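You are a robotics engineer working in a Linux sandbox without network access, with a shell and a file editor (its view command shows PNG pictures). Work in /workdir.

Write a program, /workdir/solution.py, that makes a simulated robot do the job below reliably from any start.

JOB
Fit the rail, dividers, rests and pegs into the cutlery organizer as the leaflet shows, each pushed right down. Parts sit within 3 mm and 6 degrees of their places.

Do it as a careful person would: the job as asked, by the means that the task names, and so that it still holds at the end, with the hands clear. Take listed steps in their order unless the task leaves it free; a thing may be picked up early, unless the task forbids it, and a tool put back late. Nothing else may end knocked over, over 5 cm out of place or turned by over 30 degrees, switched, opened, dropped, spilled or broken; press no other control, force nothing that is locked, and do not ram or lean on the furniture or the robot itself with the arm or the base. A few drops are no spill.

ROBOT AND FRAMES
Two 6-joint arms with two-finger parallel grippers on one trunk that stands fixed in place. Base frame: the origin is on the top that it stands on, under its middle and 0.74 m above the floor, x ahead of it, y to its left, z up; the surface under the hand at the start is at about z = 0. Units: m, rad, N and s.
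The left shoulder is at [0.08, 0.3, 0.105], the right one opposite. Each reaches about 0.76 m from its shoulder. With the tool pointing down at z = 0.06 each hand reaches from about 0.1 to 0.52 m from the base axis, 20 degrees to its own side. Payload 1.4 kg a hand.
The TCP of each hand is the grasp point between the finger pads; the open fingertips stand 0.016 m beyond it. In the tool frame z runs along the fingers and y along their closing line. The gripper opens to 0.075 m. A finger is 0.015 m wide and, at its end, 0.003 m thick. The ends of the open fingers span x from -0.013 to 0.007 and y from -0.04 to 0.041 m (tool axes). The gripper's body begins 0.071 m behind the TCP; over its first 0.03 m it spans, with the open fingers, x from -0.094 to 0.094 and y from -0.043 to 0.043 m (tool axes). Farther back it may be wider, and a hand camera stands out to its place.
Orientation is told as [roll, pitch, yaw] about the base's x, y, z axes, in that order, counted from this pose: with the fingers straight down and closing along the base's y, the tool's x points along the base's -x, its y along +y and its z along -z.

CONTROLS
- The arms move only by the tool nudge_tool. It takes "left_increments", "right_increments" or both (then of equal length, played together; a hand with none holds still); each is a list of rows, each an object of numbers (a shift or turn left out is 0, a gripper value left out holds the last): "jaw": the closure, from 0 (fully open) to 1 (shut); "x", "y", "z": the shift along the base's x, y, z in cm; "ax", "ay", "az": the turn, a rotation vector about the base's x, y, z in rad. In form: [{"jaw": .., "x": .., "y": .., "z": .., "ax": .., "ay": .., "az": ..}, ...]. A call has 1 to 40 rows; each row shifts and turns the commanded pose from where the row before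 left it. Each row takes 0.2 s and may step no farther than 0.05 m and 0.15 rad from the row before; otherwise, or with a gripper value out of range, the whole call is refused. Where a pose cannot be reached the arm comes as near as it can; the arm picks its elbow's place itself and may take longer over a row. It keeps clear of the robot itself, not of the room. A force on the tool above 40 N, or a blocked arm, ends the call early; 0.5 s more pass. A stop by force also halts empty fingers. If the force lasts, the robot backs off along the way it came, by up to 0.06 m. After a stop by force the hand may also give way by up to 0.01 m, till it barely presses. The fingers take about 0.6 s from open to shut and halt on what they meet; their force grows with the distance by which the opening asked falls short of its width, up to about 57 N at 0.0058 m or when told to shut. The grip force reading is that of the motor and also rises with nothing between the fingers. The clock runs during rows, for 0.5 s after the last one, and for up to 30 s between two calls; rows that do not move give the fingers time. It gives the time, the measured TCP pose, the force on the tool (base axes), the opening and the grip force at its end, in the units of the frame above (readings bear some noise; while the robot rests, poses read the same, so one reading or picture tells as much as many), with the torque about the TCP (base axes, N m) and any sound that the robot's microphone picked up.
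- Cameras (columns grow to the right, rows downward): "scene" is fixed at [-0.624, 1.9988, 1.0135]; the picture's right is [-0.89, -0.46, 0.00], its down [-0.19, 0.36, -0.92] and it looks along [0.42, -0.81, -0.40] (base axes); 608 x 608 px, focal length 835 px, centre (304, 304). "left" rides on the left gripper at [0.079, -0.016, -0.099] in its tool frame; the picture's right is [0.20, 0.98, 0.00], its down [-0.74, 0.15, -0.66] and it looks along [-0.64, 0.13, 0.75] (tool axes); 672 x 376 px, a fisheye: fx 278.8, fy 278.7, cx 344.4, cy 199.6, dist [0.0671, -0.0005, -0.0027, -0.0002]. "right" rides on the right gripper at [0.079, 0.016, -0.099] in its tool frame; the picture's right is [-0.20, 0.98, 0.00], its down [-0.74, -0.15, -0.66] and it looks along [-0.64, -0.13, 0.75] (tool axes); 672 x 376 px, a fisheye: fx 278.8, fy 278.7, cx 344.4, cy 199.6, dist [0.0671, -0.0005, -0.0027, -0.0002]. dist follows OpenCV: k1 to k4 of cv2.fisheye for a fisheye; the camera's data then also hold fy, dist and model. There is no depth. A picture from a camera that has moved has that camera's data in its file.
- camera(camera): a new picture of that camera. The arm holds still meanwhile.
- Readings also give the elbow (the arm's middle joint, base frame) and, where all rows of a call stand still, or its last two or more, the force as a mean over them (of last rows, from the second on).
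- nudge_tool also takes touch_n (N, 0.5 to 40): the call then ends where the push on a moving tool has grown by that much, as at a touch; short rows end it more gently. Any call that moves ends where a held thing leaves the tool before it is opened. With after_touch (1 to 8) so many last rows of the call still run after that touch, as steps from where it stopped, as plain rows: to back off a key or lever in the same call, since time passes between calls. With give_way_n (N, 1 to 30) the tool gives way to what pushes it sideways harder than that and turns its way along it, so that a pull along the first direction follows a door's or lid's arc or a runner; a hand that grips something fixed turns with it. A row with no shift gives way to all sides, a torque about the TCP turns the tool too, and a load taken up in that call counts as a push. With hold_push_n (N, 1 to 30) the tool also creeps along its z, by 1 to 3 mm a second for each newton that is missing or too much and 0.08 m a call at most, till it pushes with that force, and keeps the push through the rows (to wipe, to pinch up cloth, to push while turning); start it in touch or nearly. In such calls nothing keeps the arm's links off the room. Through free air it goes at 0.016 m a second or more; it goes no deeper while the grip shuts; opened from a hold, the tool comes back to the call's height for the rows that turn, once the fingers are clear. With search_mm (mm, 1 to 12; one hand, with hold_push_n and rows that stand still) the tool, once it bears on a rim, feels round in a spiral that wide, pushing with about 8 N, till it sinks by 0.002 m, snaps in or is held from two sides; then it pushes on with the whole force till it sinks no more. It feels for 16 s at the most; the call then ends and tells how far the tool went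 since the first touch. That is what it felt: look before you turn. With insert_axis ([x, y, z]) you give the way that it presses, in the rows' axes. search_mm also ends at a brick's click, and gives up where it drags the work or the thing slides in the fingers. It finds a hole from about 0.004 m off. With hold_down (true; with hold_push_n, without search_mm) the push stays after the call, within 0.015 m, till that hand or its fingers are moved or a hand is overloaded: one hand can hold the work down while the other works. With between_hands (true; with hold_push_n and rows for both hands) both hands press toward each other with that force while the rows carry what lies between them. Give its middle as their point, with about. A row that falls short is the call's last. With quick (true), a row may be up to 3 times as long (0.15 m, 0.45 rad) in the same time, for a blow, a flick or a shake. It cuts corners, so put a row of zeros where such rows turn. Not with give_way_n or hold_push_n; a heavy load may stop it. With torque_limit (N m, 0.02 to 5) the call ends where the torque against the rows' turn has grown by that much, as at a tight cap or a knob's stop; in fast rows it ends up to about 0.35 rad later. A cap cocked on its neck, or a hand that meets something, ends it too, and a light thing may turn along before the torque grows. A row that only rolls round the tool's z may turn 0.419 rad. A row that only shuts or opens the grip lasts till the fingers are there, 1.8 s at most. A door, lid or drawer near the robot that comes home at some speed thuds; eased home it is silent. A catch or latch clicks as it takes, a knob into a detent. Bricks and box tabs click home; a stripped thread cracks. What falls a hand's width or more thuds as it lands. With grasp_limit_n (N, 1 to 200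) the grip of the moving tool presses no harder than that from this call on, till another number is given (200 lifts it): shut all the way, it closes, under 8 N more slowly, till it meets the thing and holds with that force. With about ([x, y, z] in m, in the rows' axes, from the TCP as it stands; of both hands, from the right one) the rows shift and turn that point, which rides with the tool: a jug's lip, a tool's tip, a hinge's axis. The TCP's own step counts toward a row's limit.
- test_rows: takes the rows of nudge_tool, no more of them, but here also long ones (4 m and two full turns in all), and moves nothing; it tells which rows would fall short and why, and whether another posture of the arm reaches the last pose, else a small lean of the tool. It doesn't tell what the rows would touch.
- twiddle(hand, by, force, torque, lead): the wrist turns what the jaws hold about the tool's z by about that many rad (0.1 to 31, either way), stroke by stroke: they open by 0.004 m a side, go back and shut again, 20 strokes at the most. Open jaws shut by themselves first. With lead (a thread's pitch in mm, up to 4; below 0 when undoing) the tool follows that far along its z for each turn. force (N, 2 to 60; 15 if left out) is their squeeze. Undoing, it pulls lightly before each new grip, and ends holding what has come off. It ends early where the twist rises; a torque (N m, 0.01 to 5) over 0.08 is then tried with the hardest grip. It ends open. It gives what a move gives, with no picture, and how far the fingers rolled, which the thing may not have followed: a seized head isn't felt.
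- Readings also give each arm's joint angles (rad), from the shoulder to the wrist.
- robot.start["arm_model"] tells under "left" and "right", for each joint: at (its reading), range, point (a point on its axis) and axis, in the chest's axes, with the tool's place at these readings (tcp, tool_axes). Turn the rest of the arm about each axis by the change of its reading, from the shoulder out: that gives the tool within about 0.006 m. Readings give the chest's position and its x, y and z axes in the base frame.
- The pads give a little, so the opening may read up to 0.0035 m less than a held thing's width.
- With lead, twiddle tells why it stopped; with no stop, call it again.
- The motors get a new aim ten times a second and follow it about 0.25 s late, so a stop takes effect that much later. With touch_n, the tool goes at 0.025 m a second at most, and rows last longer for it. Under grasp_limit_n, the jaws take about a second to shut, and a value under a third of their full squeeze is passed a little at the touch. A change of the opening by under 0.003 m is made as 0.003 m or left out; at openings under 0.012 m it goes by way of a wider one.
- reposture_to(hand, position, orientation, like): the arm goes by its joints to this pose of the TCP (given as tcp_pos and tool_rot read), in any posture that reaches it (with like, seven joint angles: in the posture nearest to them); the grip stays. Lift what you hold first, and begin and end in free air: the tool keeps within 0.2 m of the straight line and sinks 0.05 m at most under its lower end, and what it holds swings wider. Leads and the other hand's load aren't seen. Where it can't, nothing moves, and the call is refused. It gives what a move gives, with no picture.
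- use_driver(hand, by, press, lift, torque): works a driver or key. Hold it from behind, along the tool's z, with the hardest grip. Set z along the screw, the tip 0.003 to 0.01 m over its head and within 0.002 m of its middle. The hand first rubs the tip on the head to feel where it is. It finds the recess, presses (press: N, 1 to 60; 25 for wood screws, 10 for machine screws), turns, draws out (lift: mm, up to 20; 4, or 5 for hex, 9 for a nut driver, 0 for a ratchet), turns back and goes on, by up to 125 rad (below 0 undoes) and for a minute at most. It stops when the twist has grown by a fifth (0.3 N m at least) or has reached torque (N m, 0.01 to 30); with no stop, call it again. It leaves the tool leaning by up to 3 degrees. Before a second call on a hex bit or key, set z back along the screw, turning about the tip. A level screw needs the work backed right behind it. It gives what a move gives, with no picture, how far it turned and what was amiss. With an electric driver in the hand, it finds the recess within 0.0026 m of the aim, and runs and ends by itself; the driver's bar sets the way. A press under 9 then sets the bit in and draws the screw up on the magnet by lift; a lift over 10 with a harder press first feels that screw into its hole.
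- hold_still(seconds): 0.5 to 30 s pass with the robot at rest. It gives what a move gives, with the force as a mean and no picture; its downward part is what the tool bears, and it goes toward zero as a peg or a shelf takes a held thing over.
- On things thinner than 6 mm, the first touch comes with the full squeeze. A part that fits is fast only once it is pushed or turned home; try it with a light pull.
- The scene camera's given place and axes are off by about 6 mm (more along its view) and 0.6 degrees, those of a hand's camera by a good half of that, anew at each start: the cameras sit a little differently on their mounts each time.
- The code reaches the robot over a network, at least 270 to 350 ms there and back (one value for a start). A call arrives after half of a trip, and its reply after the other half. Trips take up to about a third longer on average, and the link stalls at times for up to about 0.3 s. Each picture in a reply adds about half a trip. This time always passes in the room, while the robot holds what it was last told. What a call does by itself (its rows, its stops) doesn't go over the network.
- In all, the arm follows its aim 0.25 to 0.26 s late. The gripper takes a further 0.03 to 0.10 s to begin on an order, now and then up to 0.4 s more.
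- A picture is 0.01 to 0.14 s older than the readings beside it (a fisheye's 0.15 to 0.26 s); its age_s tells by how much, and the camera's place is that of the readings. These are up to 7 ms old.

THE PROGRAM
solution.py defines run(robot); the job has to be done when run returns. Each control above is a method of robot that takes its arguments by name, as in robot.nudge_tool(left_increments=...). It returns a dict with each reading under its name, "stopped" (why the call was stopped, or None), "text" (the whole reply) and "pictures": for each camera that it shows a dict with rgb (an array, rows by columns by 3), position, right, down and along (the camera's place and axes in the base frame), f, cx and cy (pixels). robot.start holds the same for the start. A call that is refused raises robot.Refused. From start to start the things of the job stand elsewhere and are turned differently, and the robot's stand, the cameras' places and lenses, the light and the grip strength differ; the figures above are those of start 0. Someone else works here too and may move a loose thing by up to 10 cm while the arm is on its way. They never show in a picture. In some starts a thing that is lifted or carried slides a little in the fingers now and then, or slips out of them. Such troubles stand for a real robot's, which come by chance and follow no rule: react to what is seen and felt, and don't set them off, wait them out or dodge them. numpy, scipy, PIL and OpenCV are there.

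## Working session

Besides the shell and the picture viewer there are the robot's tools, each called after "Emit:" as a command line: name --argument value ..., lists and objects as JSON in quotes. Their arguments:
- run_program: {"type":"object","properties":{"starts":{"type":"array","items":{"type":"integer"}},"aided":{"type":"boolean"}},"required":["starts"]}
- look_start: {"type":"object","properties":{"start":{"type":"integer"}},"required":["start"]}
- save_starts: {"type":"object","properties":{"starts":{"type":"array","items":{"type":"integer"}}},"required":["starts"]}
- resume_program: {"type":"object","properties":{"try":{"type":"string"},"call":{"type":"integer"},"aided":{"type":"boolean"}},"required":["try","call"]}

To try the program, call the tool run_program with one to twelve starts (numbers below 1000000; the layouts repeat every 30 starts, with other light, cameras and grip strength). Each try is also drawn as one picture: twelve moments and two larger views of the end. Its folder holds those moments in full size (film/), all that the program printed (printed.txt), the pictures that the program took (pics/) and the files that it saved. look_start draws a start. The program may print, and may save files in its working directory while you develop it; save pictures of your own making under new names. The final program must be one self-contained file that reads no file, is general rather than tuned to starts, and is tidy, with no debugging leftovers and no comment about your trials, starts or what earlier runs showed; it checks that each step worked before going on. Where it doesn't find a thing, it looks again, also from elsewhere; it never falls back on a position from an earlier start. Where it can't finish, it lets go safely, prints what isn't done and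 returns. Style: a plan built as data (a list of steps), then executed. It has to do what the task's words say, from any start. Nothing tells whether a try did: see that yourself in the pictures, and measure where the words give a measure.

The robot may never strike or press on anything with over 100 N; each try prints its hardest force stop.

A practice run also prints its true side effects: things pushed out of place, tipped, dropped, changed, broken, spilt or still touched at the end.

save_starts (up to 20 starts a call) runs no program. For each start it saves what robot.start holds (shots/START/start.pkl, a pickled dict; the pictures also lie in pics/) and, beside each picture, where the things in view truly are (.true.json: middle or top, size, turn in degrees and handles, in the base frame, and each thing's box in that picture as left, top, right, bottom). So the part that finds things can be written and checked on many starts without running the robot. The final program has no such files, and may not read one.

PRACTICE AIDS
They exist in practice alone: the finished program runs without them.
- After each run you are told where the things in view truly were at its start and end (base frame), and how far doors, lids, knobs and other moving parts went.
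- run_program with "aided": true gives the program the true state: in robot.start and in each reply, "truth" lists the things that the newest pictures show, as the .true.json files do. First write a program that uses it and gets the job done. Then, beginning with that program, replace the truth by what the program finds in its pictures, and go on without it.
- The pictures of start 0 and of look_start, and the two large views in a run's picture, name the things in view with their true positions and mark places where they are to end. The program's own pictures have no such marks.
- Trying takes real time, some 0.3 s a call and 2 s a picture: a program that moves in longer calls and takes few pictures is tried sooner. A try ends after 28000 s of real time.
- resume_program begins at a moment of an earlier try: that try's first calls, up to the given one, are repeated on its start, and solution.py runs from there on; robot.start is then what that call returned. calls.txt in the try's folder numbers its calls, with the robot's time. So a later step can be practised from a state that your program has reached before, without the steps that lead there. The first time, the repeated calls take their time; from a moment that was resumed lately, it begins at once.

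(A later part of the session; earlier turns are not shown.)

```bash
cd /workdir && cat src/h_plan.py
```

```text
# ---------------------------------------------------------------- grips and places

PLAY = 7 * MM
CLEAR = 40 * MM
LEG_COST = 6.0
HANDOVERS = 3
MEETING_LOW, MEETING_HIGH = (0.2, -0.15, 0.1, -math.pi, -0.4), (0.42, 0.15, 0.24, math.pi, 0.4)  # x, y, z, yaw, roll

Grip = collections.namedtuple("Grip", "tool width cost")

# One carry of a part. `places` are its seat, its origin and the stopovers, `to_go` the cost left from each.
# A part that has to change hands on the way has so many `handovers` left to try.
Leg = collections.namedtuple("Leg", "cost part hand grip places to_go handovers", defaults=[0])
SEAT, ORIGIN = 0, 1


def cost_of(leg):
    return leg.cost


def tool_at(x, z, yaw, tilt):
    """A tool pose in a part's frame: the TCP at x, z (mm), the wrist tilted toward the camera's side."""
    return flat(x * MM, 0, yaw, z * MM) @ turn(y=-tilt) @ DOWN


def tilt_cost(tilt):
    return ((tilt - 0.2) / 0.4) ** 2


def plate_grips(length, notches):
    """Grips on a plate's faces. The camera should see enough of the plate to tell where its far end is,
    and an end or a notch, to tell if it slides."""
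    def cost(x, ahead):
        shown = min(80, length / 2 - x * ahead)
        marked = any(15 < (mark - x) * ahead < 70 for mark in (-length / 2, *notches, length / 2))
        return 1.5 * ((length / 2 + abs(x)) / shown / 3) ** 2 + 4 * (not marked) + (x / 120) ** 2

    reach = length / 2 - 22
    return [Grip(tool_at(x, 35, yaw, tilt), 6 * MM, cost(x, -math.cos(yaw)) + tilt_cost(tilt))
            for x in np.linspace(-reach, reach, 1 + 2 * max(2, round(reach / 14)))
            if all(abs(x - notch) > 16 for notch in notches)
            for yaw in (0, math.pi) for tilt in (-0.3, -0.1, 0.05, 0.2, 0.35, 0.5, 0.62)]


def edge_grips(length, notches):
    """Grips on the two long edges of a plate that lies on its face, which leave room for the other hand."""
    faces = [shift(z=22 * MM) @ turn(x=angle * DEG) for angle in (-90, 90)]
    return [Grip(face @ tool_at(x, 14, math.pi * (x < 0), tilt), 44 * MM, (tilt / 0.2) ** 2)
            for x in (-70, -45, -16, 23, 45, 70) if abs(x) < length / 2 and all(abs(x - notch) > 9 for notch in notches)
            for face in faces for tilt in (-0.2, 0, 0.2, 0.4)]


def end_grip(z, tilt):
    """A grip on a rest's two ends, from above or from its side; one halfway between stands a lying rest up."""
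    return Grip(shift(0, -10 * MM * np.clip(tilt / 0.7, -1, 1)) @ tool_at(0, z, math.pi / 2, tilt), 45.6 * MM, 2)


def prong_grip(x, yaw, tilt):
    """A grip on a lying rest, from its underside to an outer prong, good only to move it to a better spot."""
    return Grip(shift(z=14.9 * MM) @ turn(x=90 * DEG) @ tool_at(x, 10.5, yaw, tilt), 29.8 * MM, 4 + tilt_cost(tilt))


def side_grip(z, tilt):
    """A grip with the fingertips on a lying peg; one that is aslant stands the peg up."""
    return Grip(shift(-10 * MM * np.sign(tilt)) @ tool_at(0, z, 0, tilt), 17.8 * MM, 5)


TILTS = np.arange(-27, 28) * 0.075
GRIPS = {
    RAIL: plate_grips(368, SLOTS),
    LONG_DIVIDER: plate_grips(248, ()),
    SHORT_DIVIDER: plate_grips(73, ()),
    PEG: [Grip(tool_at(0, 52, 0, tilt), 17.8 * MM, min(tilt_cost(tilt), 4)) for tilt in TILTS]
    + [side_grip(z, tilt) for z in (18, 36, 54) for tilt in TILTS if abs(tilt) > 0.5],
    REST: [Grip(tool_at(x, z, 0, tilt), 17.8 * MM, tilt_cost(tilt) + (x / 12) ** 2 + (z - 23) / 8)
           for x in (-12, -6, 0, 6, 12) for z in (23, 27) for tilt in np.arange(-4, 8) * 0.1]
    + [end_grip(z, tilt) for z in (12, 18, 24) for tilt in TILTS]
    + [prong_grip(x, yaw, tilt) for x in (-19, 19) for yaw in (0, math.pi) for tilt in (0, 0.2, 0.4)],
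}
EDGE_GRIPS = {
    RAIL: edge_grips(368, SLOTS),
    LONG_DIVIDER: edge_grips(248, [RAIL_Y]),
    SHORT_DIVIDER: edge_grips(73, [-25.5]),
}


class Place:
    """A pose for a part of this shape, in a fixture or on the table.

    `gates` are the heights above it at which the part must pass a narrow spot on its way down,
    and `rise` is the height at which it is free.
    """

    def __init__(self, shape, fixture, local):
        self.shape, self.fixture, self.local = shape, fixture, local
        in_tray, pinned = fixture is not None and fixture.shape is TRAY, shape in PINNED
        self.rise = (RIM - FLOOR + 6 + PIN * pinned) * MM if in_tray else CLEAR
        if fixture is None:
            self.gates = []
        elif pinned:
            self.gates = [44 * MM, PIN * MM] if in_tray and shape is REST else [PIN * MM]
        elif in_tray:
            self.gates = [44 * MM] if shape is RAIL else [44 * MM, 22 * MM]
        else:
            self.gates = [15 * MM]

    @property
    def frame(self):
        return self.local if self.fixture is None else self.fixture.frame @ self.local

    def nearest_turn(self, frame):
        return min(self.shape.turns, key=lambda other: norm(self.frame @ other - frame))

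    def holds(self, part):
        off = inverse(self.frame @ self.nearest_turn(part.frame)) @ part.frame
        askew = norm(rotvec(off)) * (part.shape is not PEG)
        return part.parent is self.fixture and norm(off[:3, 3]) < 2.5 * MM and askew < 4 * DEG


class Planner:
    """Chooses the hand and the grip for a part, and stopovers where no single grip will do.

    It shuns tool poses like those in `failures`, at which something has gone wrong.
    """

    def __init__(self, bench):
        self.bench, self.room = bench, bench.room
        self.failures = {hand: [] for hand in bench.hands}

    def efforts(self, hand, part, places, grips):
        """How hard each grip is at each place and each of the part's turns; infinite where it can't be done."""
        frames = np.array([place.frame for place in places])
        tools = frames[:, None, None] @ part.shape.turns @ np.array([[grip.tool] for grip in grips])
        widths, rises = np.array([grip.width for grip in grips]), np.array([place.rise for place in places])
        aslant = abs(frames[:, 2, :3]).max(1) < 0.99
        result = np.full(tools.shape[:3], np.inf)
        index = np.argwhere((tools[..., 2, 2] < -0.4) & (abs(tools[..., 2, 1]) < 0.2 + 0.6 * aslant[:, None, None]))
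        for chunk in np.array_split(index, 1 + len(index) // 300):
            low = tools[tuple(chunk.T)]
            joints = hand.solve(np.array([low, low + np.multiply.outer(rises[chunk[:, 0]], shift(z=1) - shift())]))
            slack = hand.slack(joints).min(0)
            good = slack > 0.025
            if good.any():
                gap = self.room.gap(hand, joints[0, good], widths[chunk[good, 1]] + 2 * PLAY, skip=[part])
                cost = (0.1 / slack[good]) ** 2 + (low[good, 2, 1] / 0.1) ** 2
                cost += (7 * MM / (np.maximum(gap, 0) + 2 * MM)) ** 2 + 3 * np.maximum(-gap, 0) / MM
                cost += 2 * LEG_COST * hand.cramp(joints[:, good]).max(0)
                for failed in self.failures[hand]:
                    cost += LEG_COST * np.exp(-(((low[good] - failed) * (2, 2, 2, 50)) ** 2).sum((1, 2)))
                result[tuple(chunk[good].T)] = np.where(gap > -1.5 * MM, cost, np.inf)
        return result

    def table(self, part, places, wanted):
        """Efforts at the best turn, by place, hand and grip; grips that aren't wanted are left infinite."""
        grips = GRIPS[part.shape]
        result = np.full((len(places), *wanted.shape), np.inf)
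        for k, hand in enumerate(self.room.hands):
            if wanted[k].any() and places:
                chosen = list(itertools.compress(grips, wanted[k]))
                result[:, k, wanted[k]] = self.efforts(hand, part, places, chosen).min(2)
        return result + [grip.cost / 2 for grip in grips]

    def free(self, part, places):
        """Those of the places at which the part would be clear of all else."""
        def is_free(place):
            balls = np.hstack([carry(place.frame, part.shape.balls[:, :3]), part.shape.balls[:, 3:]])
            gap = self.room.ball_gaps(balls, self.room.solids([part, place.fixture])).min()
            on_table = (abs(balls[:, 1] - self.bench.middle) < TABLE_REACH).all()
            return on_table and gap > (8 if place.fixture else 18) * MM

        return list(filter(is_free, places))

    def table_spots(self, part, attitude):
        across = self.bench.middle + np.arange(-0.56, 0.57, 0.07)
        spots = grid((0.11, 0.16, 0.23, 0.3, 0.37), across, np.arange(0, 360, 45) * DEG)
        return self.free(part, [Place(part.shape, None, flat(*spot) @ attitude) for spot in spots])

    def stopovers(self, part):
        """Free holes for a part with a pin; free spots on the table for one that can stay as it lies or stands."""
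        places, shape = [], part.shape
        if shape in PINNED:
            yaws = np.arange(0, 180, 22.5 if shape is REST else 180) * DEG
            places += self.free(part, [Place(shape, self.bench.board, flat(x, y, yaw, z))
                                       for x, y, _, z in BOARD.holes for yaw in yaws])
        if shape not in PINNED or part.frame[2, 2] < 0.5:
            places += self.table_spots(part, ATTITUDES[shape][shape in PINNED])
        return places

    def last_resorts(self, part):
        """Spots at which a held part can be laid on the table, however it lies in the fingers."""
        attitude = tool_at(0, 0, 0, 0.2) @ part.own
        lowest = (carry(attitude, part.shape.balls[:, :3])[:, 2] - part.shape.balls[:, 3]).min()
        return self.table_spots(part, shift(z=max(-lowest, 20 * MM)) @ attitude)

    @staticmethod
    def tolls(part, places):
        return np.array([2 * norm((place.frame - part.frame)[:2, 3]) + (place.fixture is None) for place in places])

    def first_leg(self, part, seat, stages):
        """The first leg of the cheapest way to the seat with up to so many legs; with no way, its cost is infinite."""
        grips, places = GRIPS[part.shape], [seat, Place(part.shape, part.parent, part.own)]
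        wanted = np.ones((len(self.room.hands), len(grips)), bool)
        efforts = self.table(part, places, wanted)
        if stages > 1:
            places += self.stopovers(part)
            wanted = wanted if stages > 2 else np.isfinite(efforts).any(0)
            efforts = np.concatenate([efforts, self.table(part, places[2:], wanted)])
        to_go = np.where(np.arange(len(places)) == SEAT, 0, np.inf)
        for _ in range(stages):
            costs = efforts + (efforts + to_go[:, None, None]).min(0) + LEG_COST
            to_go = np.minimum(to_go, costs.min((1, 2)) + self.tolls(part, places))
        side, number = np.unravel_index(costs[ORIGIN].argmin(), costs[ORIGIN].shape)
        hand, grip = self.room.hands[side], grips[number]
        best_turn = part.shape.turns[self.efforts(hand, part, [places[ORIGIN]], [grip]).argmin()]
        return Leg(to_go[ORIGIN], part, hand, grip._replace(tool=best_turn @ grip.tool), places, to_go)

    def pickup(self, part, seat):
        """The easiest leg that picks up a plate, however it lies, to hand it over."""
        grips, places = GRIPS[part.shape] + EDGE_GRIPS[part.shape], [seat, Place(part.shape, part.parent, part.own)]
        efforts = np.array([self.efforts(hand, part, [places[ORIGIN]], grips).ravel() for hand in self.room.hands])
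        costs = efforts + [grip.cost for grip in grips]
        side, number = np.unravel_index(costs.argmin(), costs.shape)
        return Leg(costs.min(), part, self.room.hands[side], grips[number], places, np.array([0, LEG_COST]), HANDOVERS)

    def meeting(self, leg):
        """The other hand's leg, and the joint angles at which this hand holds its plate upright for it."""
        part, giver, taker, grips = leg.part, leg.hand, self.room.other(leg.hand), GRIPS[leg.part.shape]
        *middles, yaws, rolls = self.bench.random.uniform(MEETING_LOW, MEETING_HIGH, (3000, 5)).T
        frames = turns(2, yaws) @ turns(0, rolls)
        frames[:, :3, 3] = np.transpose(middles)
        joints = giver.solve(frames @ inverse(part.own))
        good = np.flatnonzero((giver.slack(joints) > 0.15) & (giver.cramp(joints) == 0))[:300]
        good = good[self.room.gap(giver, joints[good], giver.opening, giver.load_balls(), [part]) >= FAR][:60]
        seating = self.efforts(taker, part, [leg.places[SEAT]], grips).ravel()
        onward = np.minimum(seating, 3 * LEG_COST) + [grip.cost for grip in grips]
        options, back = [], HANDOVERS * np.isinf(seating).all()
        for k in good:
            places = [leg.places[SEAT], Place(part.shape, None, frames[k])]
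            with self.room.beside(giver, joints[k]):
                costs = self.efforts(taker, part, [places[ORIGIN]], grips).ravel() + onward + 10 * frames[k, 2, 3]
            taking = Leg(costs.min(), part, taker, grips[costs.argmin()], places, np.array([0, np.inf]), back)
            options.append((taking, joints[k]))
        if not any(np.isfinite(option.cost) for option, _ in options):
            raise Trouble(f"the {part.name} can't be handed over")
        return min(options, key=lambda option: option[0].cost)

    def plan(self, parts, seat):
        """The first leg for whichever of these parts is easiest to bring to the seat."""
        for stages in (1, 2, 3):
            best = min((self.first_leg(part, seat, stages) for part in parts), key=cost_of)
            if best.cost < (stages + 1) * LEG_COST + 3 * stages - 1:
                break
        if not np.isfinite(best.cost) and seat.shape in EDGE_GRIPS:
            best = min((self.pickup(part, seat) for part in parts), key=cost_of)
        if not np.isfinite(best.cost):
            raise Lost(self.bench.random.choice(parts), "can't be brought to its seat with any grip")
        return best

    def destination(self, leg):
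        """Where to take the part as it now lies in the hand."""
        part, grip = leg.part, leg.grip._replace(tool=inverse(leg.part.own))
        costs = self.efforts(leg.hand, part, leg.places, [grip])[:, 0] + leg.to_go[:, None]
        places = leg.places
        for spares, toll in ((self.stopovers, 3), (self.last_resorts, 5)):
            if costs.min() > leg.cost + toll * LEG_COST and (spare := spares(part)):
                extra = self.efforts(leg.hand, part, spare, [grip])[:, 0] + self.tolls(part, spare)[:, None]
                places, costs = places + spare, np.vstack([costs, extra + leg.cost + (toll - 0.5) * LEG_COST])
        if not np.isfinite(costs.min()):
            raise Trouble(f"the {part.name} can't be set down as it is held")
        number, best_turn = np.unravel_index(costs.argmin(), costs.shape)
        return Place(part.shape, places[number].fixture, places[number].local @ part.shape.turns[best_turn])
```

```bash
cd /workdir && cat src/e_hand.py src/f_room.py
```

```text
# ---------------------------------------------------------------- arms

UPPER_ARM, FOREARM, WRIST, TOOL = 0.264, (0.245, 0.06), 0.074, np.array([0.044, 0, 0.1663])
DOWN = pose(turn=np.diag([-1.0, 1.0, -1.0]))
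FLANGE = DOWN @ pose(TOOL)
JOINT_AXES = [2, 1, 1, 1, 0, 2]
JOINT_PLACES = np.array([shift(), shift(0.02), shift(z=UPPER_ARM), shift(FOREARM[0], 0, FOREARM[1]),
                         shift(z=-WRIST), shift()])
JOINT_DOUBTS = (1.0, 1.2, 1.2, 3.0, 1.5, 1.5)
STRAIGHT_ELBOW = math.atan2(FOREARM[1], FOREARM[0]) - math.pi / 2
WANDER = spread(0.25, 1.0)
FULL_OPENING = 75.5 * MM
MOST_TRIM = np.array([0.02, 0.04, 0.06, 0.04, 0.025, 0.025])

# A tremor of the joints that hardly moves the TCP, but keeps their friction from holding the tool off its way.
TREMOR = np.array([0.008, 0.014, -0.014, 0.014, -0.014, -0.014])

# Balls (x, y, z, radius) that outline a finger, the gripper's body and the camera, in the tool frame.
FINGER_BALLS = MM * np.vstack([
    along([(6, 1.5, 15, 1.4), (6, 6, -12, 1.5), (6, 10, -20, 2), (5, 22, -50, 3), (5, 23, -64, 4)], 6),
    along([(6, 1.5, -4, 1.5), (5, 3, -60, 3)], 9),
    along([(-3.6, 1.5, 15, 1.4), (-17.5, 1.5, 1, 1.5), (-29.5, 3, -17, 2), (-44, 5, -31, 3), (-64, 7, -48, 4),
           (-92, 9, -66, 5)], 7),
    along([(-8, 4, -4, 1.5), (-12, 8, -22, 2), (-28, 15, -50, 4)], 9)])
BODY_BALLS = MM * np.vstack([
    along([(6, -40, -74, 11), (-96, -40, -74, 11), (-96, 40, -74, 11), (6, 40, -74, 11), (6, -40, -74, 11)], 18),
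    [(x, y, -88, 27) for x in (-78, -44, -10) for y in (-26, 0, 26)],
    [(-43, 0, z, 38) for z in (-115, -145, -175)]])
CAMERA_BALLS = MM * np.array([(87, 16, -110, 21), (62, 12, -120, 13), (40, 9, -120, 13), (18, 6, -120, 13)])
NO_BALLS = np.zeros((0, 4))
ARM_RADIUS = 0.04


def links(joints):
    return JOINT_PLACES @ turns(JOINT_AXES, joints)


def rows_through(poses):
    shifts = np.diff([np.round(frame[:3, 3] * 100, 2) for frame in poses], axis=0)  # the robot takes whole 0.1 mm
    return [dict(zip(("x", "y", "z", "ax", "ay", "az"), map(float, (*step, *rotvec(b @ inverse(a))))))
            for step, a, b in zip(shifts, poses, poses[1:])]


class Hand:
    """An arm with its gripper and camera.

    Joint angles are kept as turns about JOINT_AXES. A pose is "read" as the motors report it,
    or "true" as the belief has it. The robot is told only steps, and its soft joints sag, so `aim`
    holds the angles at which the arm would now rest in free air, and is trimmed by the readings.
    The kinematics take single poses or stacks of them.
    """

    def __init__(self, robot, belief, name):
        self.robot, self.name, self.side = robot, name, 1 if name == "left" else -1
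        self.foot = np.array([0.06, 0.3 * self.side, 0.105])
        ranges = np.array(robot.start["arm_model"][name]["range"])
        self.low, self.high = np.sort([self._turns(column) for column in ranges.T], axis=0)
        self.low[2] = STRAIGHT_ELBOW + 0.25
        self.chain = [Node(belief, None, pose(self.foot), spread((0.5, 1.0, 0.3), 5))]
        for axis, doubt in zip(np.eye(3)[JOINT_AXES], JOINT_DOUBTS):
            self.chain.append(Node(belief, self.chain[-1], np.eye(4), spread(axis * doubt + 0.05, 0.4)))
        self.tool = Node(belief, self.chain[-1], FLANGE, WANDER)
        mount = turn(z=-self.side * 11.67 * DEG) @ turn(y=-41.07 * DEG) @ turn(z=90 * DEG)
        mount = shift(0.0792, -0.0163 * self.side, -0.099) @ mount
        self.camera = Node(belief, self.tool, mount, spread(0.35, (2, 2, 4.5)))
        self.home = np.array([1.15 * self.side, -0.15, 0.0, -0.4, 0.0, 0.0])
        self.joints = self.load = self.view = None
        self.take(robot.start)
        self.reset_aim()

    def _turns(self, angles):
        heading, shoulder, _, elbow, bend, swing, roll = angles
        return np.array([-self.side * heading, shoulder, elbow - math.pi / 2, bend - math.pi / 2,
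                         self.side * (swing - math.pi / 2), self.side * roll])

    def take(self, reply):
        """Follow the readings of a reply."""
        joints = self._turns(reply[self.name + "_joint angles"])
        if self.joints is not None:
            self.tool.fade(math.exp(-norm(joints - self.joints) / 0.8), WANDER)
        self.joints = joints
        for node, link in zip(self.chain[1:], links(joints)):
            node.local = link
        self.opening = reply[self.name + "_gripper_width"]
        self.force = np.array(reply[self.name + "_ft_force"])
        if norm(self.force) > 8:
            self.tool.blur(WANDER * (norm(self.force) / 12) ** 2)

    def reset_aim(self):
        self.aim, self.trim = self.joints, np.zeros(6)

    def trim_aim(self):
        """Take in what the arm falls short by in free air; the limit keeps an unseen contact from building up."""
        trim = self.trim + 0.6 * (self.joints - self.aim)
        trim /= max(1, (abs(trim) / MOST_TRIM).max())
        self.aim, self.trim = self.aim + trim - self.trim, trim

    def lag(self):
        """The twist by which the tool is off its aim, in the tool's frame."""
        return twist(inverse(self.read_pose(self.aim)) @ self.read_pose(self.joints))

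    def read_pose(self, joints):
        return functools.reduce(np.matmul, np.moveaxis(links(joints), -3, 0), pose(self.foot)) @ FLANGE

    def true_frames(self, joints):
        """The true frames of the foot, of the six joints and of the tool."""
        frames = [self.chain[0].frame]
        for node, link in zip(self.chain[1:], np.moveaxis(links(joints), -3, 0)):
            frames.append(frames[-1] @ link @ node.error)
        return frames + [frames[-1] @ FLANGE @ self.tool.error]

    def true_pose(self, joints):
        return self.true_frames(joints)[-1]

    def _joints_for(self, read):
        x, y, z = np.moveaxis(read[..., :3, 3] - read[..., :3, :3] @ TOOL - self.foot, -1, 0)
        heading = np.arctan2(y, x)
        rows = np.moveaxis((read @ DOWN)[..., :3, :3], (-2, -1), (0, 1))
        ahead = np.cos(heading) * rows[0] + np.sin(heading) * rows[1]
        aside = np.cos(heading) * rows[1] - np.sin(heading) * rows[0]
        pitch = np.arctan2(ahead[2], rows[2, 2])
        out, up = np.hypot(x, y) - JOINT_PLACES[1, 0, 3] + WRIST * np.sin(pitch), z + WRIST * np.cos(pitch)
        forearm = math.hypot(*FOREARM)
        stretch = (out ** 2 + up ** 2 - UPPER_ARM ** 2 - forearm ** 2) / (2 * UPPER_ARM * forearm)
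        bend = np.arccos(np.clip(stretch, -1, 1))
        shoulder = np.arctan2(out, up) - np.arctan2(forearm * np.sin(bend), UPPER_ARM + forearm * np.cos(bend))
        elbow = bend + STRAIGHT_ELBOW
        return np.stack([heading, shoulder, elbow, pitch - shoulder - elbow,
                         np.arcsin(np.clip(-aside[2], -1, 1)), np.arctan2(aside[0], aside[1])], -1)

    def solve(self, goal):
        """Joint angles that truly bring the tool to `goal`; out of reach, their slack is negative."""
        joints = self._joints_for(goal)
        for _ in range(3):
            joints = self._joints_for(goal @ inverse(self.true_pose(joints)) @ self.read_pose(joints))
        return joints

    def reaches(self, joints):
        return ((joints > self.low) & (joints < self.high)).all(-1)

    def slack(self, joints):
        """How far the nearest joint is from its stop; a nearly straight elbow counts as one, for it is inexact."""
        to_stop = np.minimum(joints - self.low, self.high - joints).min(-1)
        return np.minimum(to_stop, 0.6 * (joints[..., 2] - self.low[2] - 0.25))

    def cramp(self, joints):
        """From 0 to 1, how likely the robot is to hold the hand back: near the arm's foot, or swung in to the mast."""
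        palm = carry(self.read_pose(joints), [(-0.02, 0, -0.045)])[..., 0, :] - self.foot * (1, 1, 0)
        gap = norms(palm - np.clip(palm, (0, -0.03, 0), (0, 0.03, 0.046)))
        return np.maximum(np.clip((0.142 - gap) / 0.024, 0, 1), np.clip(-self.side * joints[..., 0] - 1.5, 0, 0.4))

    def balls(self, joints, opening, load):
        """Balls (x, y, z, radius) round the gripper with its load, the forearm and the upper arm."""
        frames, body = self.true_frames(joints), np.vstack([BODY_BALLS, CAMERA_BALLS * (1, -self.side, 1, 1), load])
        shut = np.vstack([FINGER_BALLS, FINGER_BALLS * (1, -1, 1, 1), body])
        sides = np.repeat([(0, 0.5, 0), (0, -0.5, 0), (0, 0, 0)], [len(FINGER_BALLS)] * 2 + [len(body)], axis=0)
        shoulder, elbow, wrist = (frame[..., :3, 3] for frame in frames[2:5])
        groups = ((carry(frames[-1], shut[:, :3] + np.multiply.outer(opening, sides)), shut[:, 3:]),
                  (np.linspace(wrist, elbow, 6, axis=-2), ARM_RADIUS),
                  (np.linspace(elbow, shoulder, 6, axis=-2), ARM_RADIUS))
        return [np.concatenate([centres, radii + 0 * centres[..., :1]], -1) for centres, radii in groups]

    def load_balls(self):
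        return NO_BALLS if self.load is None else self.load.balls_in(self.tool.frame)

    def way_up(self, tool):
        """The way up from a tool pose: straight up with a load, else as steep as lets the fingers slide off a thing."""
        return UP if self.load else unit(UP - tool[2, 1] * tool[:3, 1] - tool[2, 1] ** 2 * tool[:3, 2])

    def slide_axes(self):
        """Axes in the held part's frame whose z is the way it tends to slide: between straight out and down."""
        x, _, z = UP - self.tool.frame[2, :3]
        return inverse(self.load.own) @ turn(y=math.atan2(x, z))

    def may_follow(self, path):
        """Whether the robot, which keeps a margin round itself, would let the aim go through these joint angles."""
        marks = np.linspace(0, len(path), min(len(path), 40) + 1).round().astype(int)
        rows = rows_through(self.read_pose(np.array([self.aim, *path])[marks]))
        with contextlib.suppress(self.robot.Refused):
            return "fall short" not in self.robot.test_rows(**{self.name + "_increments": rows})["text"]
        return False

    def nudge(self, rows, **options):
        try:
            reply = self.robot.nudge_tool(**{self.name + "_increments": rows}, **options)
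        except self.robot.Refused as refusal:
            raise Trouble(f"the {self.name} arm refused to move: {refusal}") from refusal
        self.take(reply)
        if reply["stopped"] or "out of reach" in reply["text"]:
            self.reset_aim()
            raise Trouble(f"the {self.name} arm was stopped: {reply['stopped'] or 'out of reach'}")

    def play(self, path=(), jaw=None, pace=1.0, pause=0):
        """Move the aim through a list of joint angles, then stand still for `pause` rows."""
        poses = [self.read_pose(self.aim)]
        for start, end in zip([self.aim, *path], path):
            count = 1
            while True:
                steps = self.read_pose(np.linspace(start, end, count + 1))
                size = max(max(norm(b[:3, 3] - a[:3, 3]) / 0.04, norm(rotvec(b @ inverse(a))) / 0.13)
                           for a, b in zip(steps, steps[1:])) / pace
                if size <= 1:
                    break
                count = max(count + 1, math.ceil(count * size))
            poses.extend(steps[1:])
        rows = rows_through(poses) + [{"x": 0.0} for _ in range(pause)]
        rows = rows or [{}]
        if jaw is not None:
            rows[0]["jaw"] = min(1.0, max(0.0, 1 - jaw / FULL_OPENING))
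        for first in range(0, len(rows), 40):
            self.nudge(rows[first:first + 40])
        self.aim = path[-1] if len(path) else self.aim

    def creep(self, poses):
        """Move the tool exactly through these true poses, one to a row, with a tremor that dies away at the end."""
        path = self.solve(np.array([*poses] + [poses[-1]] * max(3, 8 - len(poses))))
        if not self.reaches(path).all():
            raise Trouble(f"the {self.name} arm is at the end of its reach")
        beats = np.arange(len(path))[::-1]
        self.play(list(path + np.outer((-1) ** beats * np.minimum(beats / 5, 1), TREMOR)), pause=1)


# ---------------------------------------------------------------- room to move

MAST = Shape([(-38, 38, -38, 38, 0, 66), (-250, 30, -34, 34, 0, 900)], rods=[(0, 0, 52, 0, 44)])
ARM_BASE = Shape([(-38, 38, -102, 102, 0, 12), (-42, 42, -42, 42, 0, 130)])
RESTING_ARM = Shape([(-60, 50, -85, 50, 100, 450), (0, 260, 0, 500, 200, 450)])
LEAFLET = Shape([(0, 200, -320, 320, 0, 310)])
UNSEEN = Shape([(-100, 700, -900, 900, 0, 95), (530, 700, -900, 900, 0, 300),
                (-300, 0, 420, 900, 0, 900), (-300, 0, -900, -420, 0, 900)])
SURROUNDINGS = Shape([(680, 900, -1200, 1200, 0, 900), (-300, 0, 720, 1200, 0, 900), (-300, 0, -1200, -720, 0, 900)])
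LEAFLET_LEAN = 26 * DEG
FAR = 0.025
BERTHS = (0.024, 0.015, 0.007)
RAISE = np.array([0, -0.8, 0.1, 0.2, 0, 0])


class Cluster:
    """A solid of balls (x, y, z, radius)."""

    def __init__(self, balls):
        self.centres, self.radii = balls[:, :3], balls[:, 3]
        self.corners = np.array([self.centres.min(0) - self.radii.max(), self.centres.max(0) + self.radii.max()])

    def distance(self, points, limit):
        squares = (points ** 2).sum(-1, keepdims=True) - 2 * points @ self.centres.T + (self.centres ** 2).sum(1)
        return (np.sqrt(abs(squares)) - self.radii).min(-1)


class Room:
    """Tells how near an arm would come to the table, the things and the robot, and finds ways round them.

    Only one arm works at a time; the other is taken to be at its home, unless it's among the `guests`.
    """

    def __init__(self, hands, things):
        self.hands, self.things = hands, things
        self.robot = [(MAST, np.eye(4))] + [(ARM_BASE, shift(*hand.foot[:2])) for hand in hands]
        self.fences, self.guests = [(UNSEEN, np.eye(4))], []
        self.random = np.random.default_rng(0)

    def other(self, hand):
        return self.hands[hand is self.hands[0]]

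    @contextlib.contextmanager
    def beside(self, hand, joints):
        """Have this arm stand at these joint angles meanwhile."""
        balls = np.vstack(hand.balls(joints, hand.opening + 10 * MM, NO_BALLS))
        self.guests = [(Cluster(balls + (0, 0, 0, 2 * MM)), np.eye(4))]
        try:
            yield
        finally:
            self.guests = []

    def solids(self, skip=()):
        things = [(thing.shape, thing.frame) for thing in self.things if thing not in skip]
        return self.robot + self.fences + self.guests + things

    @staticmethod
    def ball_gaps(balls, solids):
        """The gap between each ball and the nearest solid; gaps over FAR are told as FAR."""
        centres, radii = balls[..., :3], balls[..., 3]
        gaps = np.full(radii.shape, FAR)
        low, high = (centres - balls[..., 3:]).reshape(-1, 3).min(0), (centres + balls[..., 3:]).reshape(-1, 3).max(0)
        for shape, frame in solids:
            corners = carry(frame, shape.corners)
            if (corners.min(0) < high + FAR).all() and (corners.max(0) > low - FAR).all():
                gaps = np.minimum(gaps, shape.distance(carry(inverse(frame), centres), FAR + radii) - radii)
        return gaps

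    def gap(self, hand, joints, opening, load=NO_BALLS, skip=()):
        """The smallest gap round the arm at each of a stack of joint angles."""
        gripper, forearm, upper_arm = hand.balls(joints, opening, load)
        balls = np.concatenate([gripper, forearm], -2)
        other_arm = RESTING_ARM, np.diag([1, -hand.side, 1, 1]) @ shift(hand.foot[0], abs(hand.foot[1]))
        gaps = np.minimum(self.ball_gaps(balls, self.solids(skip) + [other_arm]), balls[..., 2] - balls[..., 3])
        offsets = gripper[..., None, :3] - upper_arm[..., None, :, :3]
        own = np.sqrt(np.einsum("...k,...k", offsets, offsets)).min(-1) - gripper[..., 3] - ARM_RADIUS
        return np.minimum(gaps.min(-1), own.min(-1))

    def gap_now(self, hand):
        return self.gap(hand, hand.joints, hand.opening, hand.load_balls(), [hand.load])

    def route(self, hand, goal, opening, berth, detour):
        """Joint angles that lead to the goal with a berth that narrows only toward the ends, or None.

        The way is the plainest that is found, unless a detour is asked for.
        """
        load, skip = hand.load_balls(), [hand.load]
        ends = np.array([hand.aim, goal])
        end_poses = hand.true_pose(ends)
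        end_gaps = self.gap(hand, ends, opening, load, skip)
        probes = np.vstack([[(0, 0, 0), (0.09, 0, -0.11), (-0.09, 0, -0.07)], load[::max(1, len(load) // 4), :3]])

        def free(a, b):
            sweep = norms(np.diff(carry(hand.true_pose(np.linspace(a, b, 5)), probes), axis=0)).sum(0).max()
            steps = np.linspace(a, b, 3 + int(sweep / 0.008))
            away = norms(hand.true_pose(steps)[:, None, :3, 3] - end_poses[:, :3, 3])
            needed = np.minimum((end_gaps - 0.7 * MM + 0.25 * np.maximum(away - 0.03, 0)).min(1), berth)
            return all((self.gap(hand, steps[some], opening, load, skip) >= needed[some]).all()
                       for some in (slice(2, None, 5), slice(None)))

        if not detour and free(*ends):
            return [goal]
        trees = [[[ends[0]]], [[ends[1]]]]
        for attempt in range(8 * detour, 300):
            side = attempt % 2
            if attempt < 8:
                stem, joints = trees[side][0], hand.solve(shift(z=0.025 * (attempt // 2 + 1)) @ end_poses[side])
            else:
                stem = trees[side][self.random.integers(len(trees[side]))]
                size = self.random.uniform(0.03, min(0.6, 0.1 + attempt / 300))
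                jump = size * (RAISE + 0.5 * self.random.standard_normal(6))
                joints = np.clip(stem[-1] + jump, hand.low + 0.07, hand.high - 0.07)
            if hand.slack(joints) < 0.02 or not free(stem[-1], joints):
                continue
            trees[side].append(stem + [joints])
            partners = sorted(trees[1 - side],
                              key=lambda branch: 0.05 * norm(branch[-1] - joints) - hand.true_pose(branch[-1])[2, 3])
            for partner in partners[:2]:
                if free(joints, partner[-1]):
                    path = (stem + [joints] + partner[::-1])[::1 - 2 * side]
                    for k in range(len(path) - 2, 0, -1):
                        if not detour and free(path[k - 1], path[k + 1]):
                            del path[k]
                    return path[1:]
        return None

    def paced(self, hand, path, opening):
        """The path cut into steps of one row each, the shorter the nearer the arm is to something."""
        corners = np.array([hand.aim, *path])
        fine = np.vstack([np.linspace(a, b, 2 + int(norm(b - a) / 0.02))[1:] for a, b in zip(corners, corners[1:])])
        places = hand.true_pose(np.vstack([corners[:1], fine]))[:, :3, 3]
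        lengths = np.maximum(norms(np.diff(places, axis=0)),
                             0.25 * abs(np.diff(fine, axis=0, prepend=corners[:1])).max(1))
        to_corner = norms(places[1:, None] - hand.true_pose(corners)[:, :3, 3]).min(1)
        gaps = self.gap(hand, fine, opening, hand.load_balls(), [hand.load])
        rows = np.append(0, np.cumsum(lengths / np.clip(np.minimum(1.5 * gaps, 0.01 + 0.6 * to_corner), 0.007, 0.035)))
        marks = np.linspace(0, rows[-1], math.ceil(rows[-1]) + 1)[1:]
        return list(np.stack([np.interp(marks, rows, column) for column in np.vstack([corners[:1], fine]).T], 1))

    def travel(self, hand, goal, jaw=None, onward=()):
        """Take the arm to these joint angles, after the other has gone home, if it may go on from there to those."""
        other = self.other(hand)
        if not self.guests and goal is not hand.home and norm(other.aim - other.home) > 0.12:
            self.travel(other, other.home)
        opening = max(hand.opening, jaw or 0)
        for berth in BERTHS:
            for detour in (False, True, True, True):
                path = self.route(hand, goal, opening, berth, detour)
                if not path:
                    break
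                steps = self.paced(hand, path, opening)
                if hand.may_follow([*steps, *onward]):
                    hand.play(steps, jaw=jaw, pause=2)
                    return hand.reset_aim()
        raise Trouble(f"no free way for the {hand.name} arm")
```

```bash
cd /workdir && cat dev/trace.py && cat dev/drop.py dev/t_pegs.py dev/t_pegs1.py dev/p1.py dev/p5.py
```

```text
# ---- development trace (not part of the final program)
import pickle, time, traceback
np.set_printoptions(precision=1,suppress=True,linewidth=200)
LOG=[]; MOVES=[]; STATE=dict(bench=None,calls=0,t=0,truth=None)
OUT=open('trace.txt','w')
def say(*a): print('[%d t%.0f p%d]'%(STATE['calls'],STATE['t'],len(LOG)-1),*a,flush=True,file=OUT)
class Spy:
    def __init__(s,r): s.r=r; s.start=r.start; s.Refused=r.Refused; STATE['truth']=r.start.get('truth')
    def __getattr__(s,n):
        f=getattr(s.r,n)
        def g(**k):
            STATE['calls']+=1; o=f(**k); STATE['text']=o.get('text',''); STATE['t']=o.get('time',STATE['t']); STATE['truth']=o.get('truth',STATE['truth'])
            if o.get('stopped') or 'sound' in o.get('text','') or 'out of reach' in o.get('text',''): say('STOP/SOUND',o.get('stopped'),[l for l in o['text'].split('\n') if not l.startswith(('left_','right_','chest','time'))][:4])
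            return o
        return g
def snap(b,h): return dict(mount=h.camera.own,cam=h.camera.frame,things=[(t.name,t.frame) for t in b.things])
_picture=Bench.picture
def picture(s,h,reply=None):
    v=_picture(s,h,reply); STATE['bench']=s
    LOG.append(dict(hand=h.name,jpg=cv2.imencode('.png',v.rgb.astype(np.uint8))[1],data=dict(f=v.focal[0],fy=v.focal[1],cx=v.centre[0],cy=v.centre[1],dist=v.dist),opening=h.opening,joints=h.joints,truth=STATE['truth'],fits=[],call=STATE['calls'],load=s.things.index(h.load) if h.load else None,**snap(s,h)))
    v.entry=LOG[-1]; return v
Bench.picture=picture
_fit=Bench.fit
def fit(s,v,t,upset=0,lead=np.eye(4)):
    f=_fit(s,v,t,upset,lead); f.view=v; f.guess=s.belief.relation(v.hand.camera,t)[0]
    v.entry['fits'].append(dict(thing=s.things.index(t),guess=f.guess,frame=f.frame,doubt=f.news[1],support=f.support,count=f.count,cost=f.cost,wide=np.ndim(upset)>0,parents=[s.things.index(u.parent) if u.parent in s.things else None for u in s.things],**snap(s,v.hand))); return f
Bench.fit=fit
_accept=Bench.accept
def accept(s,t,f,least):
    ok=_accept(s,t,f,least); d=twist(inverse(f.guess)@f.frame)
    say('   fit %s %.2f n%d c%.0f'%(t.name,f.support,f.count,f.cost),np.r_[d[3:]*1000,np.degrees(d[:3])],'WIDE' if np.ndim(f.upset) else '','' if ok else 'REJECT')
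    f.view.entry.update(snap(s,f.view.hand)); return ok
Bench.accept=accept
_play=Hand.play
def play(s,path=(),**k):
    before=s.joints
    try: _play(s,path,**k)
    finally: MOVES.append(dict(hand=s.name,before=before,path=np.array(path),aim=s.aim,joints=s.joints,force=s.force,opening=s.opening,call=STATE['calls'],load=s.load.name if s.load else None))
Hand.play=play
def traced(cls,name,fmt=lambda *a,**k:''):
    f=getattr(cls,name)
    def g(s,*a,**k):
        say(name,fmt(*a,**k))
        try: return f(s,*a,**k)
        except Trouble as e: say('TROUBLE in',name,e); raise
    setattr(cls,name,g)
traced(Bench,'find_fixture',lambda t,h:'%s %s'%(t.name,h[:2,3]*1000)); traced(Bench,'find_part',lambda t:'%s %s'%(t.name,t.frame[:3,3]*1000)); traced(Bench,'examine',lambda t,n:n*1000)
_fp=Bench.footprint
def fp(s,v,t):
    r=_fp(s,v,t); say('   footprint %s %.2f'%(t.name,r[0]),r[1][:2,3]*1000,'%.0f'%(yaw_of(r[1])/DEG)); return r
Bench.footprint=fp
def off(h,place): return (misfit(h.load,place.frame)@place.frame[:3,:3]*1000).ravel()
traced(Job,'fit',lambda st:'=========== '+st.name)
traced(Job,'pick',lambda l:'%s %s cost %.1f at %s tool %s tilt %.2f'%(l.part.name,l.hand.name,l.cost,l.part.frame[:3,3]*1000,l.grip.tool[:3,3]*1000,math.acos(-l.grip.tool[2,2])))
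traced(Job,'insert',lambda h,p:'%s %s'%(p.fixture.name if p.fixture else None,p.frame[:3,3]*1000))
def after(cls,name,fmt):
    f=getattr(cls,name)
    def g(s,*a,**k):
        r=f(s,*a,**k); say(name,fmt(s,r,*a,**k)); return r
    setattr(cls,name,g)
after(Job,'watch',lambda s,r,h,p:'%s F%s w%.1f'%(off(h,p),h.force,h.opening*1000))
after(Job,'thread',lambda s,r,h,p,se,g,b:'gate %.0f try %s read %s F%s lag %.0f %s'%(g*1000,se.offset*1000,off(h,p),h.force,h.lag()[1]*1000,'met %s %s'%(r[0].ravel()*1000,r[1]) if r else 'free'))
_feel=Bench.feel_load
def feel(h,e): say('FEEL %.1f'%(e*1000)); _feel(h,e)
Bench.feel_load=staticmethod(feel); traced(Bench,'find_load')
traced(Search,'jammed',lambda o,e:'JAM')
after(Job,'pick',lambda s,r,l:'done, slid %s w%.1f'%(twist(l.part.own@l.grip.tool)*[57,57,57,1000,1000,1000],l.hand.opening*1000))
after(Planner,'destination',lambda s,r,l:'%s %s'%(r.fixture.name if r.fixture else None,r.frame[:3,3]*1000))
after(Bench,'examine',lambda s,r,t,p:'-> %s %s %s tilt %.0f'%(r,t.parent and t.parent.name,t.frame[:3,3]*1000,math.acos(min(1,t.frame[2,2]))/DEG))
after(Job,'inspect',lambda s,r:[a.name for a,b in r]); traced(Job,'inspect'); traced(Job,'put'); traced(Bench,'find',lambda t,p:t.name); traced(Planner,'plan')
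_init=Trouble.__init__
def tinit(s,*a):
    Exception.__init__(s,*a); STATE['troubles']=STATE.get('troubles',0)+1; say('TROUBLE raised',*a)
    if STATE['troubles']>LIMIT: raise RuntimeError('development limit')
Trouble.__init__=tinit; LIMIT=14
_may=Hand.may_follow
def may(s,p):
    r=_may(s,p)
    if not r: say('VETO',s.name,p[-1],STATE['text'][:170])
    return r
Hand.may_follow=may
_glint=View.glint
def glint(s,f):
    r=_glint(s,f); say('   glint %.0f'%r,f[:3,3]*1000); s.entry.setdefault('glints',[]).append((f,s.hand.camera.frame,r)); return r
View.glint=glint
def dump():
    pickle.dump(LOG,open('log.pkl','wb')); pickle.dump(MOVES,open('moves.pkl','wb'))
    for t in STATE['bench'].things: say('END',t.name,(carry(t.frame,(t.shape.low+t.shape.high)/2)*1000),'yaw %.1f tilt %.1f'%(yaw_of(t.frame)/DEG,math.acos(min(1,t.frame[2,2]))/DEG))
    print('cpu %.0f'%time.process_time(),'pictures',len(LOG),'troubles',STATE.get('troubles',0),'vetoes',open('trace.txt').read().count('VETO'),'jams',open('trace.txt').read().count('JAM'))
_run=run
NAMES={RAIL:'cross rail',LONG_DIVIDER:'long divider',SHORT_DIVIDER:'short divider',PEG:'dish peg',REST:'cutlery rest'}
def judge(robot):
    T=robot.camera(camera='scene').get('truth')
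    if not T: return
    T=T+[u for e in LOG[-3:] for u in e['truth']]
    pickle.dump(T,open('end.pkl','wb'))
    t=[t for t in T if t['name']=='cutlery organizer'][0]; F=inverse(flat(*t['centre'][:2],t['yaw']*DEG)); bad=[]; worst=[0,0]
    for st in PLAN:
        C=[(norm(carry(F,u['centre'])[:2]*1000-(st.x,st.y)),u) for u in T if u['name']==NAMES[st.shape]]
        if not C: bad.append(st.name+'?'); continue
        d,u=min(C,key=lambda c:c[0]); a=0 if st.shape is PEG else abs((u['yaw']-t['yaw']-st.yaw+90)%180-90); z=u['centre'][2]*1000-{PEG:43,REST:25}.get(st.shape,37)
        if d>3 or a>5 or abs(z)>1.5: bad.append('%s(%.0f,%.0f,%.0f)'%(st.name,d,a,z))
        else: worst=np.maximum(worst,(d,a))
    print('JUDGE','OK' if not bad else 'BAD '+' '.join(bad[:4])+' n%d'%len(bad),worst)
def run(robot):
    try:
        try: _run(Spy(robot))
        finally: judge(robot)
    except Exception as e: say(traceback.format_exc()); print('CRASH',repr(e))
    finally: dump()

# ---- development: deliberate drops
import zlib
DROP=dict(armed=False,rng=None)
_play2=Hand.play
def play2(s,path=(),**k):
    if DROP['armed'] and s.load is not None and k.get('pause')==2 and len(path)>5:
        DROP['armed']=False; n=int(DROP['rng'].uniform(0.15,1.0)**0.7*len(path)); n=max(3,min(n,len(path)))
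        _nudge=s.nudge
        def nudge(rows,**o):
            rows[-1]['jaw']=1-(s.opening+0.008)/FULL_OPENING; return _nudge(rows,**o)
        if n>40: _play2(s,path[:n-30]); path=path[n-30:]; n=30
        s.nudge=nudge
        try: _play2(s,path[:n])
        except Trouble: pass
        finally: del s.nudge
        _play2(s,jaw=0,pause=4); s.reset_aim(); say('DROPPED',s.load.name,'row',n,len(path),s.load.frame[:3,3]*1000,'tilt %.0f'%(math.acos(s.load.frame[2,2])/DEG)); raise Trouble('dropped')
    return _play2(s,path,**k)
Hand.play=play2
def seed(robot): DROP['rng']=np.random.default_rng(zlib.crc32(np.asarray(robot.start['pictures']['left']['rgb']).tobytes()))
def report(b,part):
    m=carry(part.frame,part.shape.middle); T=[t for t in STATE['truth'] if t['name']==NAMES[part.shape]]
    t=min(T,key=lambda t:norm(t['centre']-m)) if T else None
    return '%s %s yaw %.0f tilt %.0f | true %s'%(part.name,m*1000,yaw_of(part.frame)/DEG,math.acos(np.clip(part.frame[2,2],-1,1))/DEG,t and (np.array(t['centre'])*1000,t['yaw'],t['tilt']))
_fpl=Bench.find_plate
def fpl(s,part):
    first=len(LOG); last=part.frame; FALLS.append(dict(part=s.things.index(part),last=last,first=first)); say('find_plate')
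    try: _fpl(s,part); say('find_plate ->',report(s,part)); print('found',len(LOG)-first,report(s,part))
    except Trouble as e: print('not found',part.name); raise
    finally: FALLS[-1]['end']=len(LOG); pickle.dump(FALLS,open('falls.pkl','wb'))
FALLS=[]; Bench.find_plate=fpl

_fitj=Job.fit
def fitj(s,step):
    DROP['armed']=step in DROP['steps']; c=STATE['calls']; STATE['troubles']=0
    try: _fitj(s,step); print('done',step.name,STATE['calls']-c,'tr',STATE['troubles']) if step in DROP['steps'] else None
    except RuntimeError: print('LIMIT',step.name,STATE['calls']-c); raise
Job.fit=fitj
after(Bench,'examine',lambda s,r,t,p:'TRUTH '+report(s,t))
_survey=Bench.survey
def survey(s):
    r=_survey(s)
    if not any(st.shape is REST for st in PLAN): return []
    return r
Bench.survey=survey
LIMIT=9
_run3=run
def run(robot):
    seed(robot); DROP['steps']=PICK(); _run3(robot)
PLAN=PLAN[9:13]
def PICK(): return PLAN
from lib import *
def truth(s):
    T={}
    for f in glob.glob(f'/workdir/shots/{s}/pics/*.true.json'):
        for t in json.load(open(f))['things']: T[t['name'],tuple(t['centre'])]=t
    return list(T.values())
def setup(s):
    class R: start=pickle.load(open(f'/workdir/shots/{s}/start.pkl','rb'))
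    job=Job(R); b=job.bench; T=truth(s)
    by=lambda n:[t for t in T if t['name']==n]
    t=by('cutlery organizer')[0]; b.tray.put(None,flat(*t['centre'][:2],t['yaw']*DEG),SNUG)
    r=by('cross rail')[0]; b.rack.put(None,flat(r['centre'][0]-0.055,r['centre'][1]-0.06,0),SNUG)
    sd=by('short divider'); b.board.put(None,flat(sd[0]['centre'][0]-0.088,np.mean([u['centre'][1] for u in sd]),0),SNUG)
    b.middle=(b.rack.frame[1,3]+b.board.frame[1,3])/2
    front = max(carry(f.frame, f.shape.corners)[:, 0].max() for f in (b.tray,b.rack,b.board)) + 0.015
    b.room.fences = [(SURROUNDINGS, shift(y=b.middle)),(LEAFLET, shift(front, b.tray.frame[1, 3]) @ turn(y=LEAFLET_LEAN))]
    for u in by('cutlery rest'):
        k=1 if u['tilt']>60 else 2 if u['tilt']>10 else 0
        F=shift(z=0.0057*(k==0 and u['centre'][2]>0.023))@turn(z=u['yaw']*DEG)@ATTITUDES[REST][k]; c=carry(F,(0,0,0.01))
        b.add('rest',REST).put(None,shift(u['centre'][0]-c[0],u['centre'][1]-c[1])@F,SNUG)
    return job,T
def simulate(s):
    job,T=setup(s); b=job.bench; out=[]
    for st in PLAN:
        spare=[t for t in b.things if t.shape is st.shape and t not in job.fitted.values()]; txt=''
        for k in range(5 if spare else 0):
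            try:
                leg=job.planner.plan(spare,job.seat(st)); p=leg.part; spare=[p]
                if not k: txt+='%.0f'%leg.cost
                p.put(leg.hand.tool,inverse(leg.grip.tool),SNUG); leg.hand.load=p
                pl=job.planner.destination(leg); leg.hand.load=None; p.put(pl.fixture,pl.local,SNUG); txt+=leg.hand.name[0]
                if st.shape in (RAIL,LONG_DIVIDER): txt+='%+.0f'%(leg.grip.tool[0,3]*1000*np.sign(leg.grip.tool[0,0]))
                if job.seat(st).holds(p): job.fitted[st]=p; break
            except Trouble as e: txt+='FAIL'; break
        out.append(txt)
    print(s,' '.join(out),'n%d'%len([t for t in b.things if t.shape is REST]),flush=True)
if __name__=='__main__':
    for s in sys.argv[1:]:
        t0=time.time(); simulate(int(s))
from p1 import *
def prep(s,n):
    job,T=setup(s); b=job.bench
    while sum(t.shape is REST for t in b.things)<3: b.add('rest',REST)
    for st in PLAN[:9+n]:
        p=[t for t in b.things if t.shape is st.shape and t not in job.fitted.values()][0]; pl=job.seat(st); p.put(pl.fixture,pl.local,SNUG); job.fitted[st]=p
    return job,[t for t in b.things if t.shape is PEG and t not in job.fitted.values()][0],PLAN[9+n]
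def legs(job,p,st):
    txt=''
    for k in range(5):
        try:
            leg=job.planner.plan([p],job.seat(st))
            if not k: txt+='%.0f'%leg.cost
            p.put(leg.hand.tool,inverse(leg.grip.tool),SNUG); leg.hand.load=p
            pl=job.planner.destination(leg); leg.hand.load=None; p.put(pl.fixture,pl.local,SNUG); txt+=' '+leg.hand.name[0]+'%.1f>'%math.acos(-leg.grip.tool[2,2])+(pl.fixture.name[0] if pl.fixture else 't')
            if job.seat(st).holds(p): break
        except Trouble as e: txt+='FAIL'; break
    return txt
if __name__=='__main__':
  for s in map(int,sys.argv[1:]):
    rng=np.random.default_rng(s)
    for k in range(6):
        job,p,st=prep(s,rng.integers(6)); b=job.bench
        while True:
            u=rng.uniform(0,1.15); c=(1-u)*p.frame[:2,3]+u*job.seat(st).frame[:2,3]+rng.normal(0,0.035,2); yaw=rng.uniform(0,6.3)
            for fx,z in((None,0),(b.tray,FLOOR*MM),(b.board,BOARD_TOP*MM)):
                F=flat(*c,yaw,z+0.3*MM)@shift(y=0.03)@ATTITUDES[PEG][1]; B=np.hstack([carry(F,PEG.balls[:,:3]),PEG.balls[:,3:]])
                g=b.room.ball_gaps(B,b.room.solids([p])); 
                if g.min()>-0.0002 and (fx is None or (g[1:]<0.001).sum()>5): break
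            else: continue
            break
        side=b.room.ball_gaps(B+(0,0,0.02,0) ,b.room.solids([p,]))[1:] if fx else g[1:]
        p.put(fx,inverse(fx.frame)@F if fx else F,SNUG); t0=time.time()
        print(s,fx and fx.name,np.round(c*1000),'yaw %.0f side %.0f..%.0f'%(yaw/DEG,side.min()*1000,side.max()*1000),legs(job,p,st),'%.0fs'%(time.time()-t0),flush=True)
```

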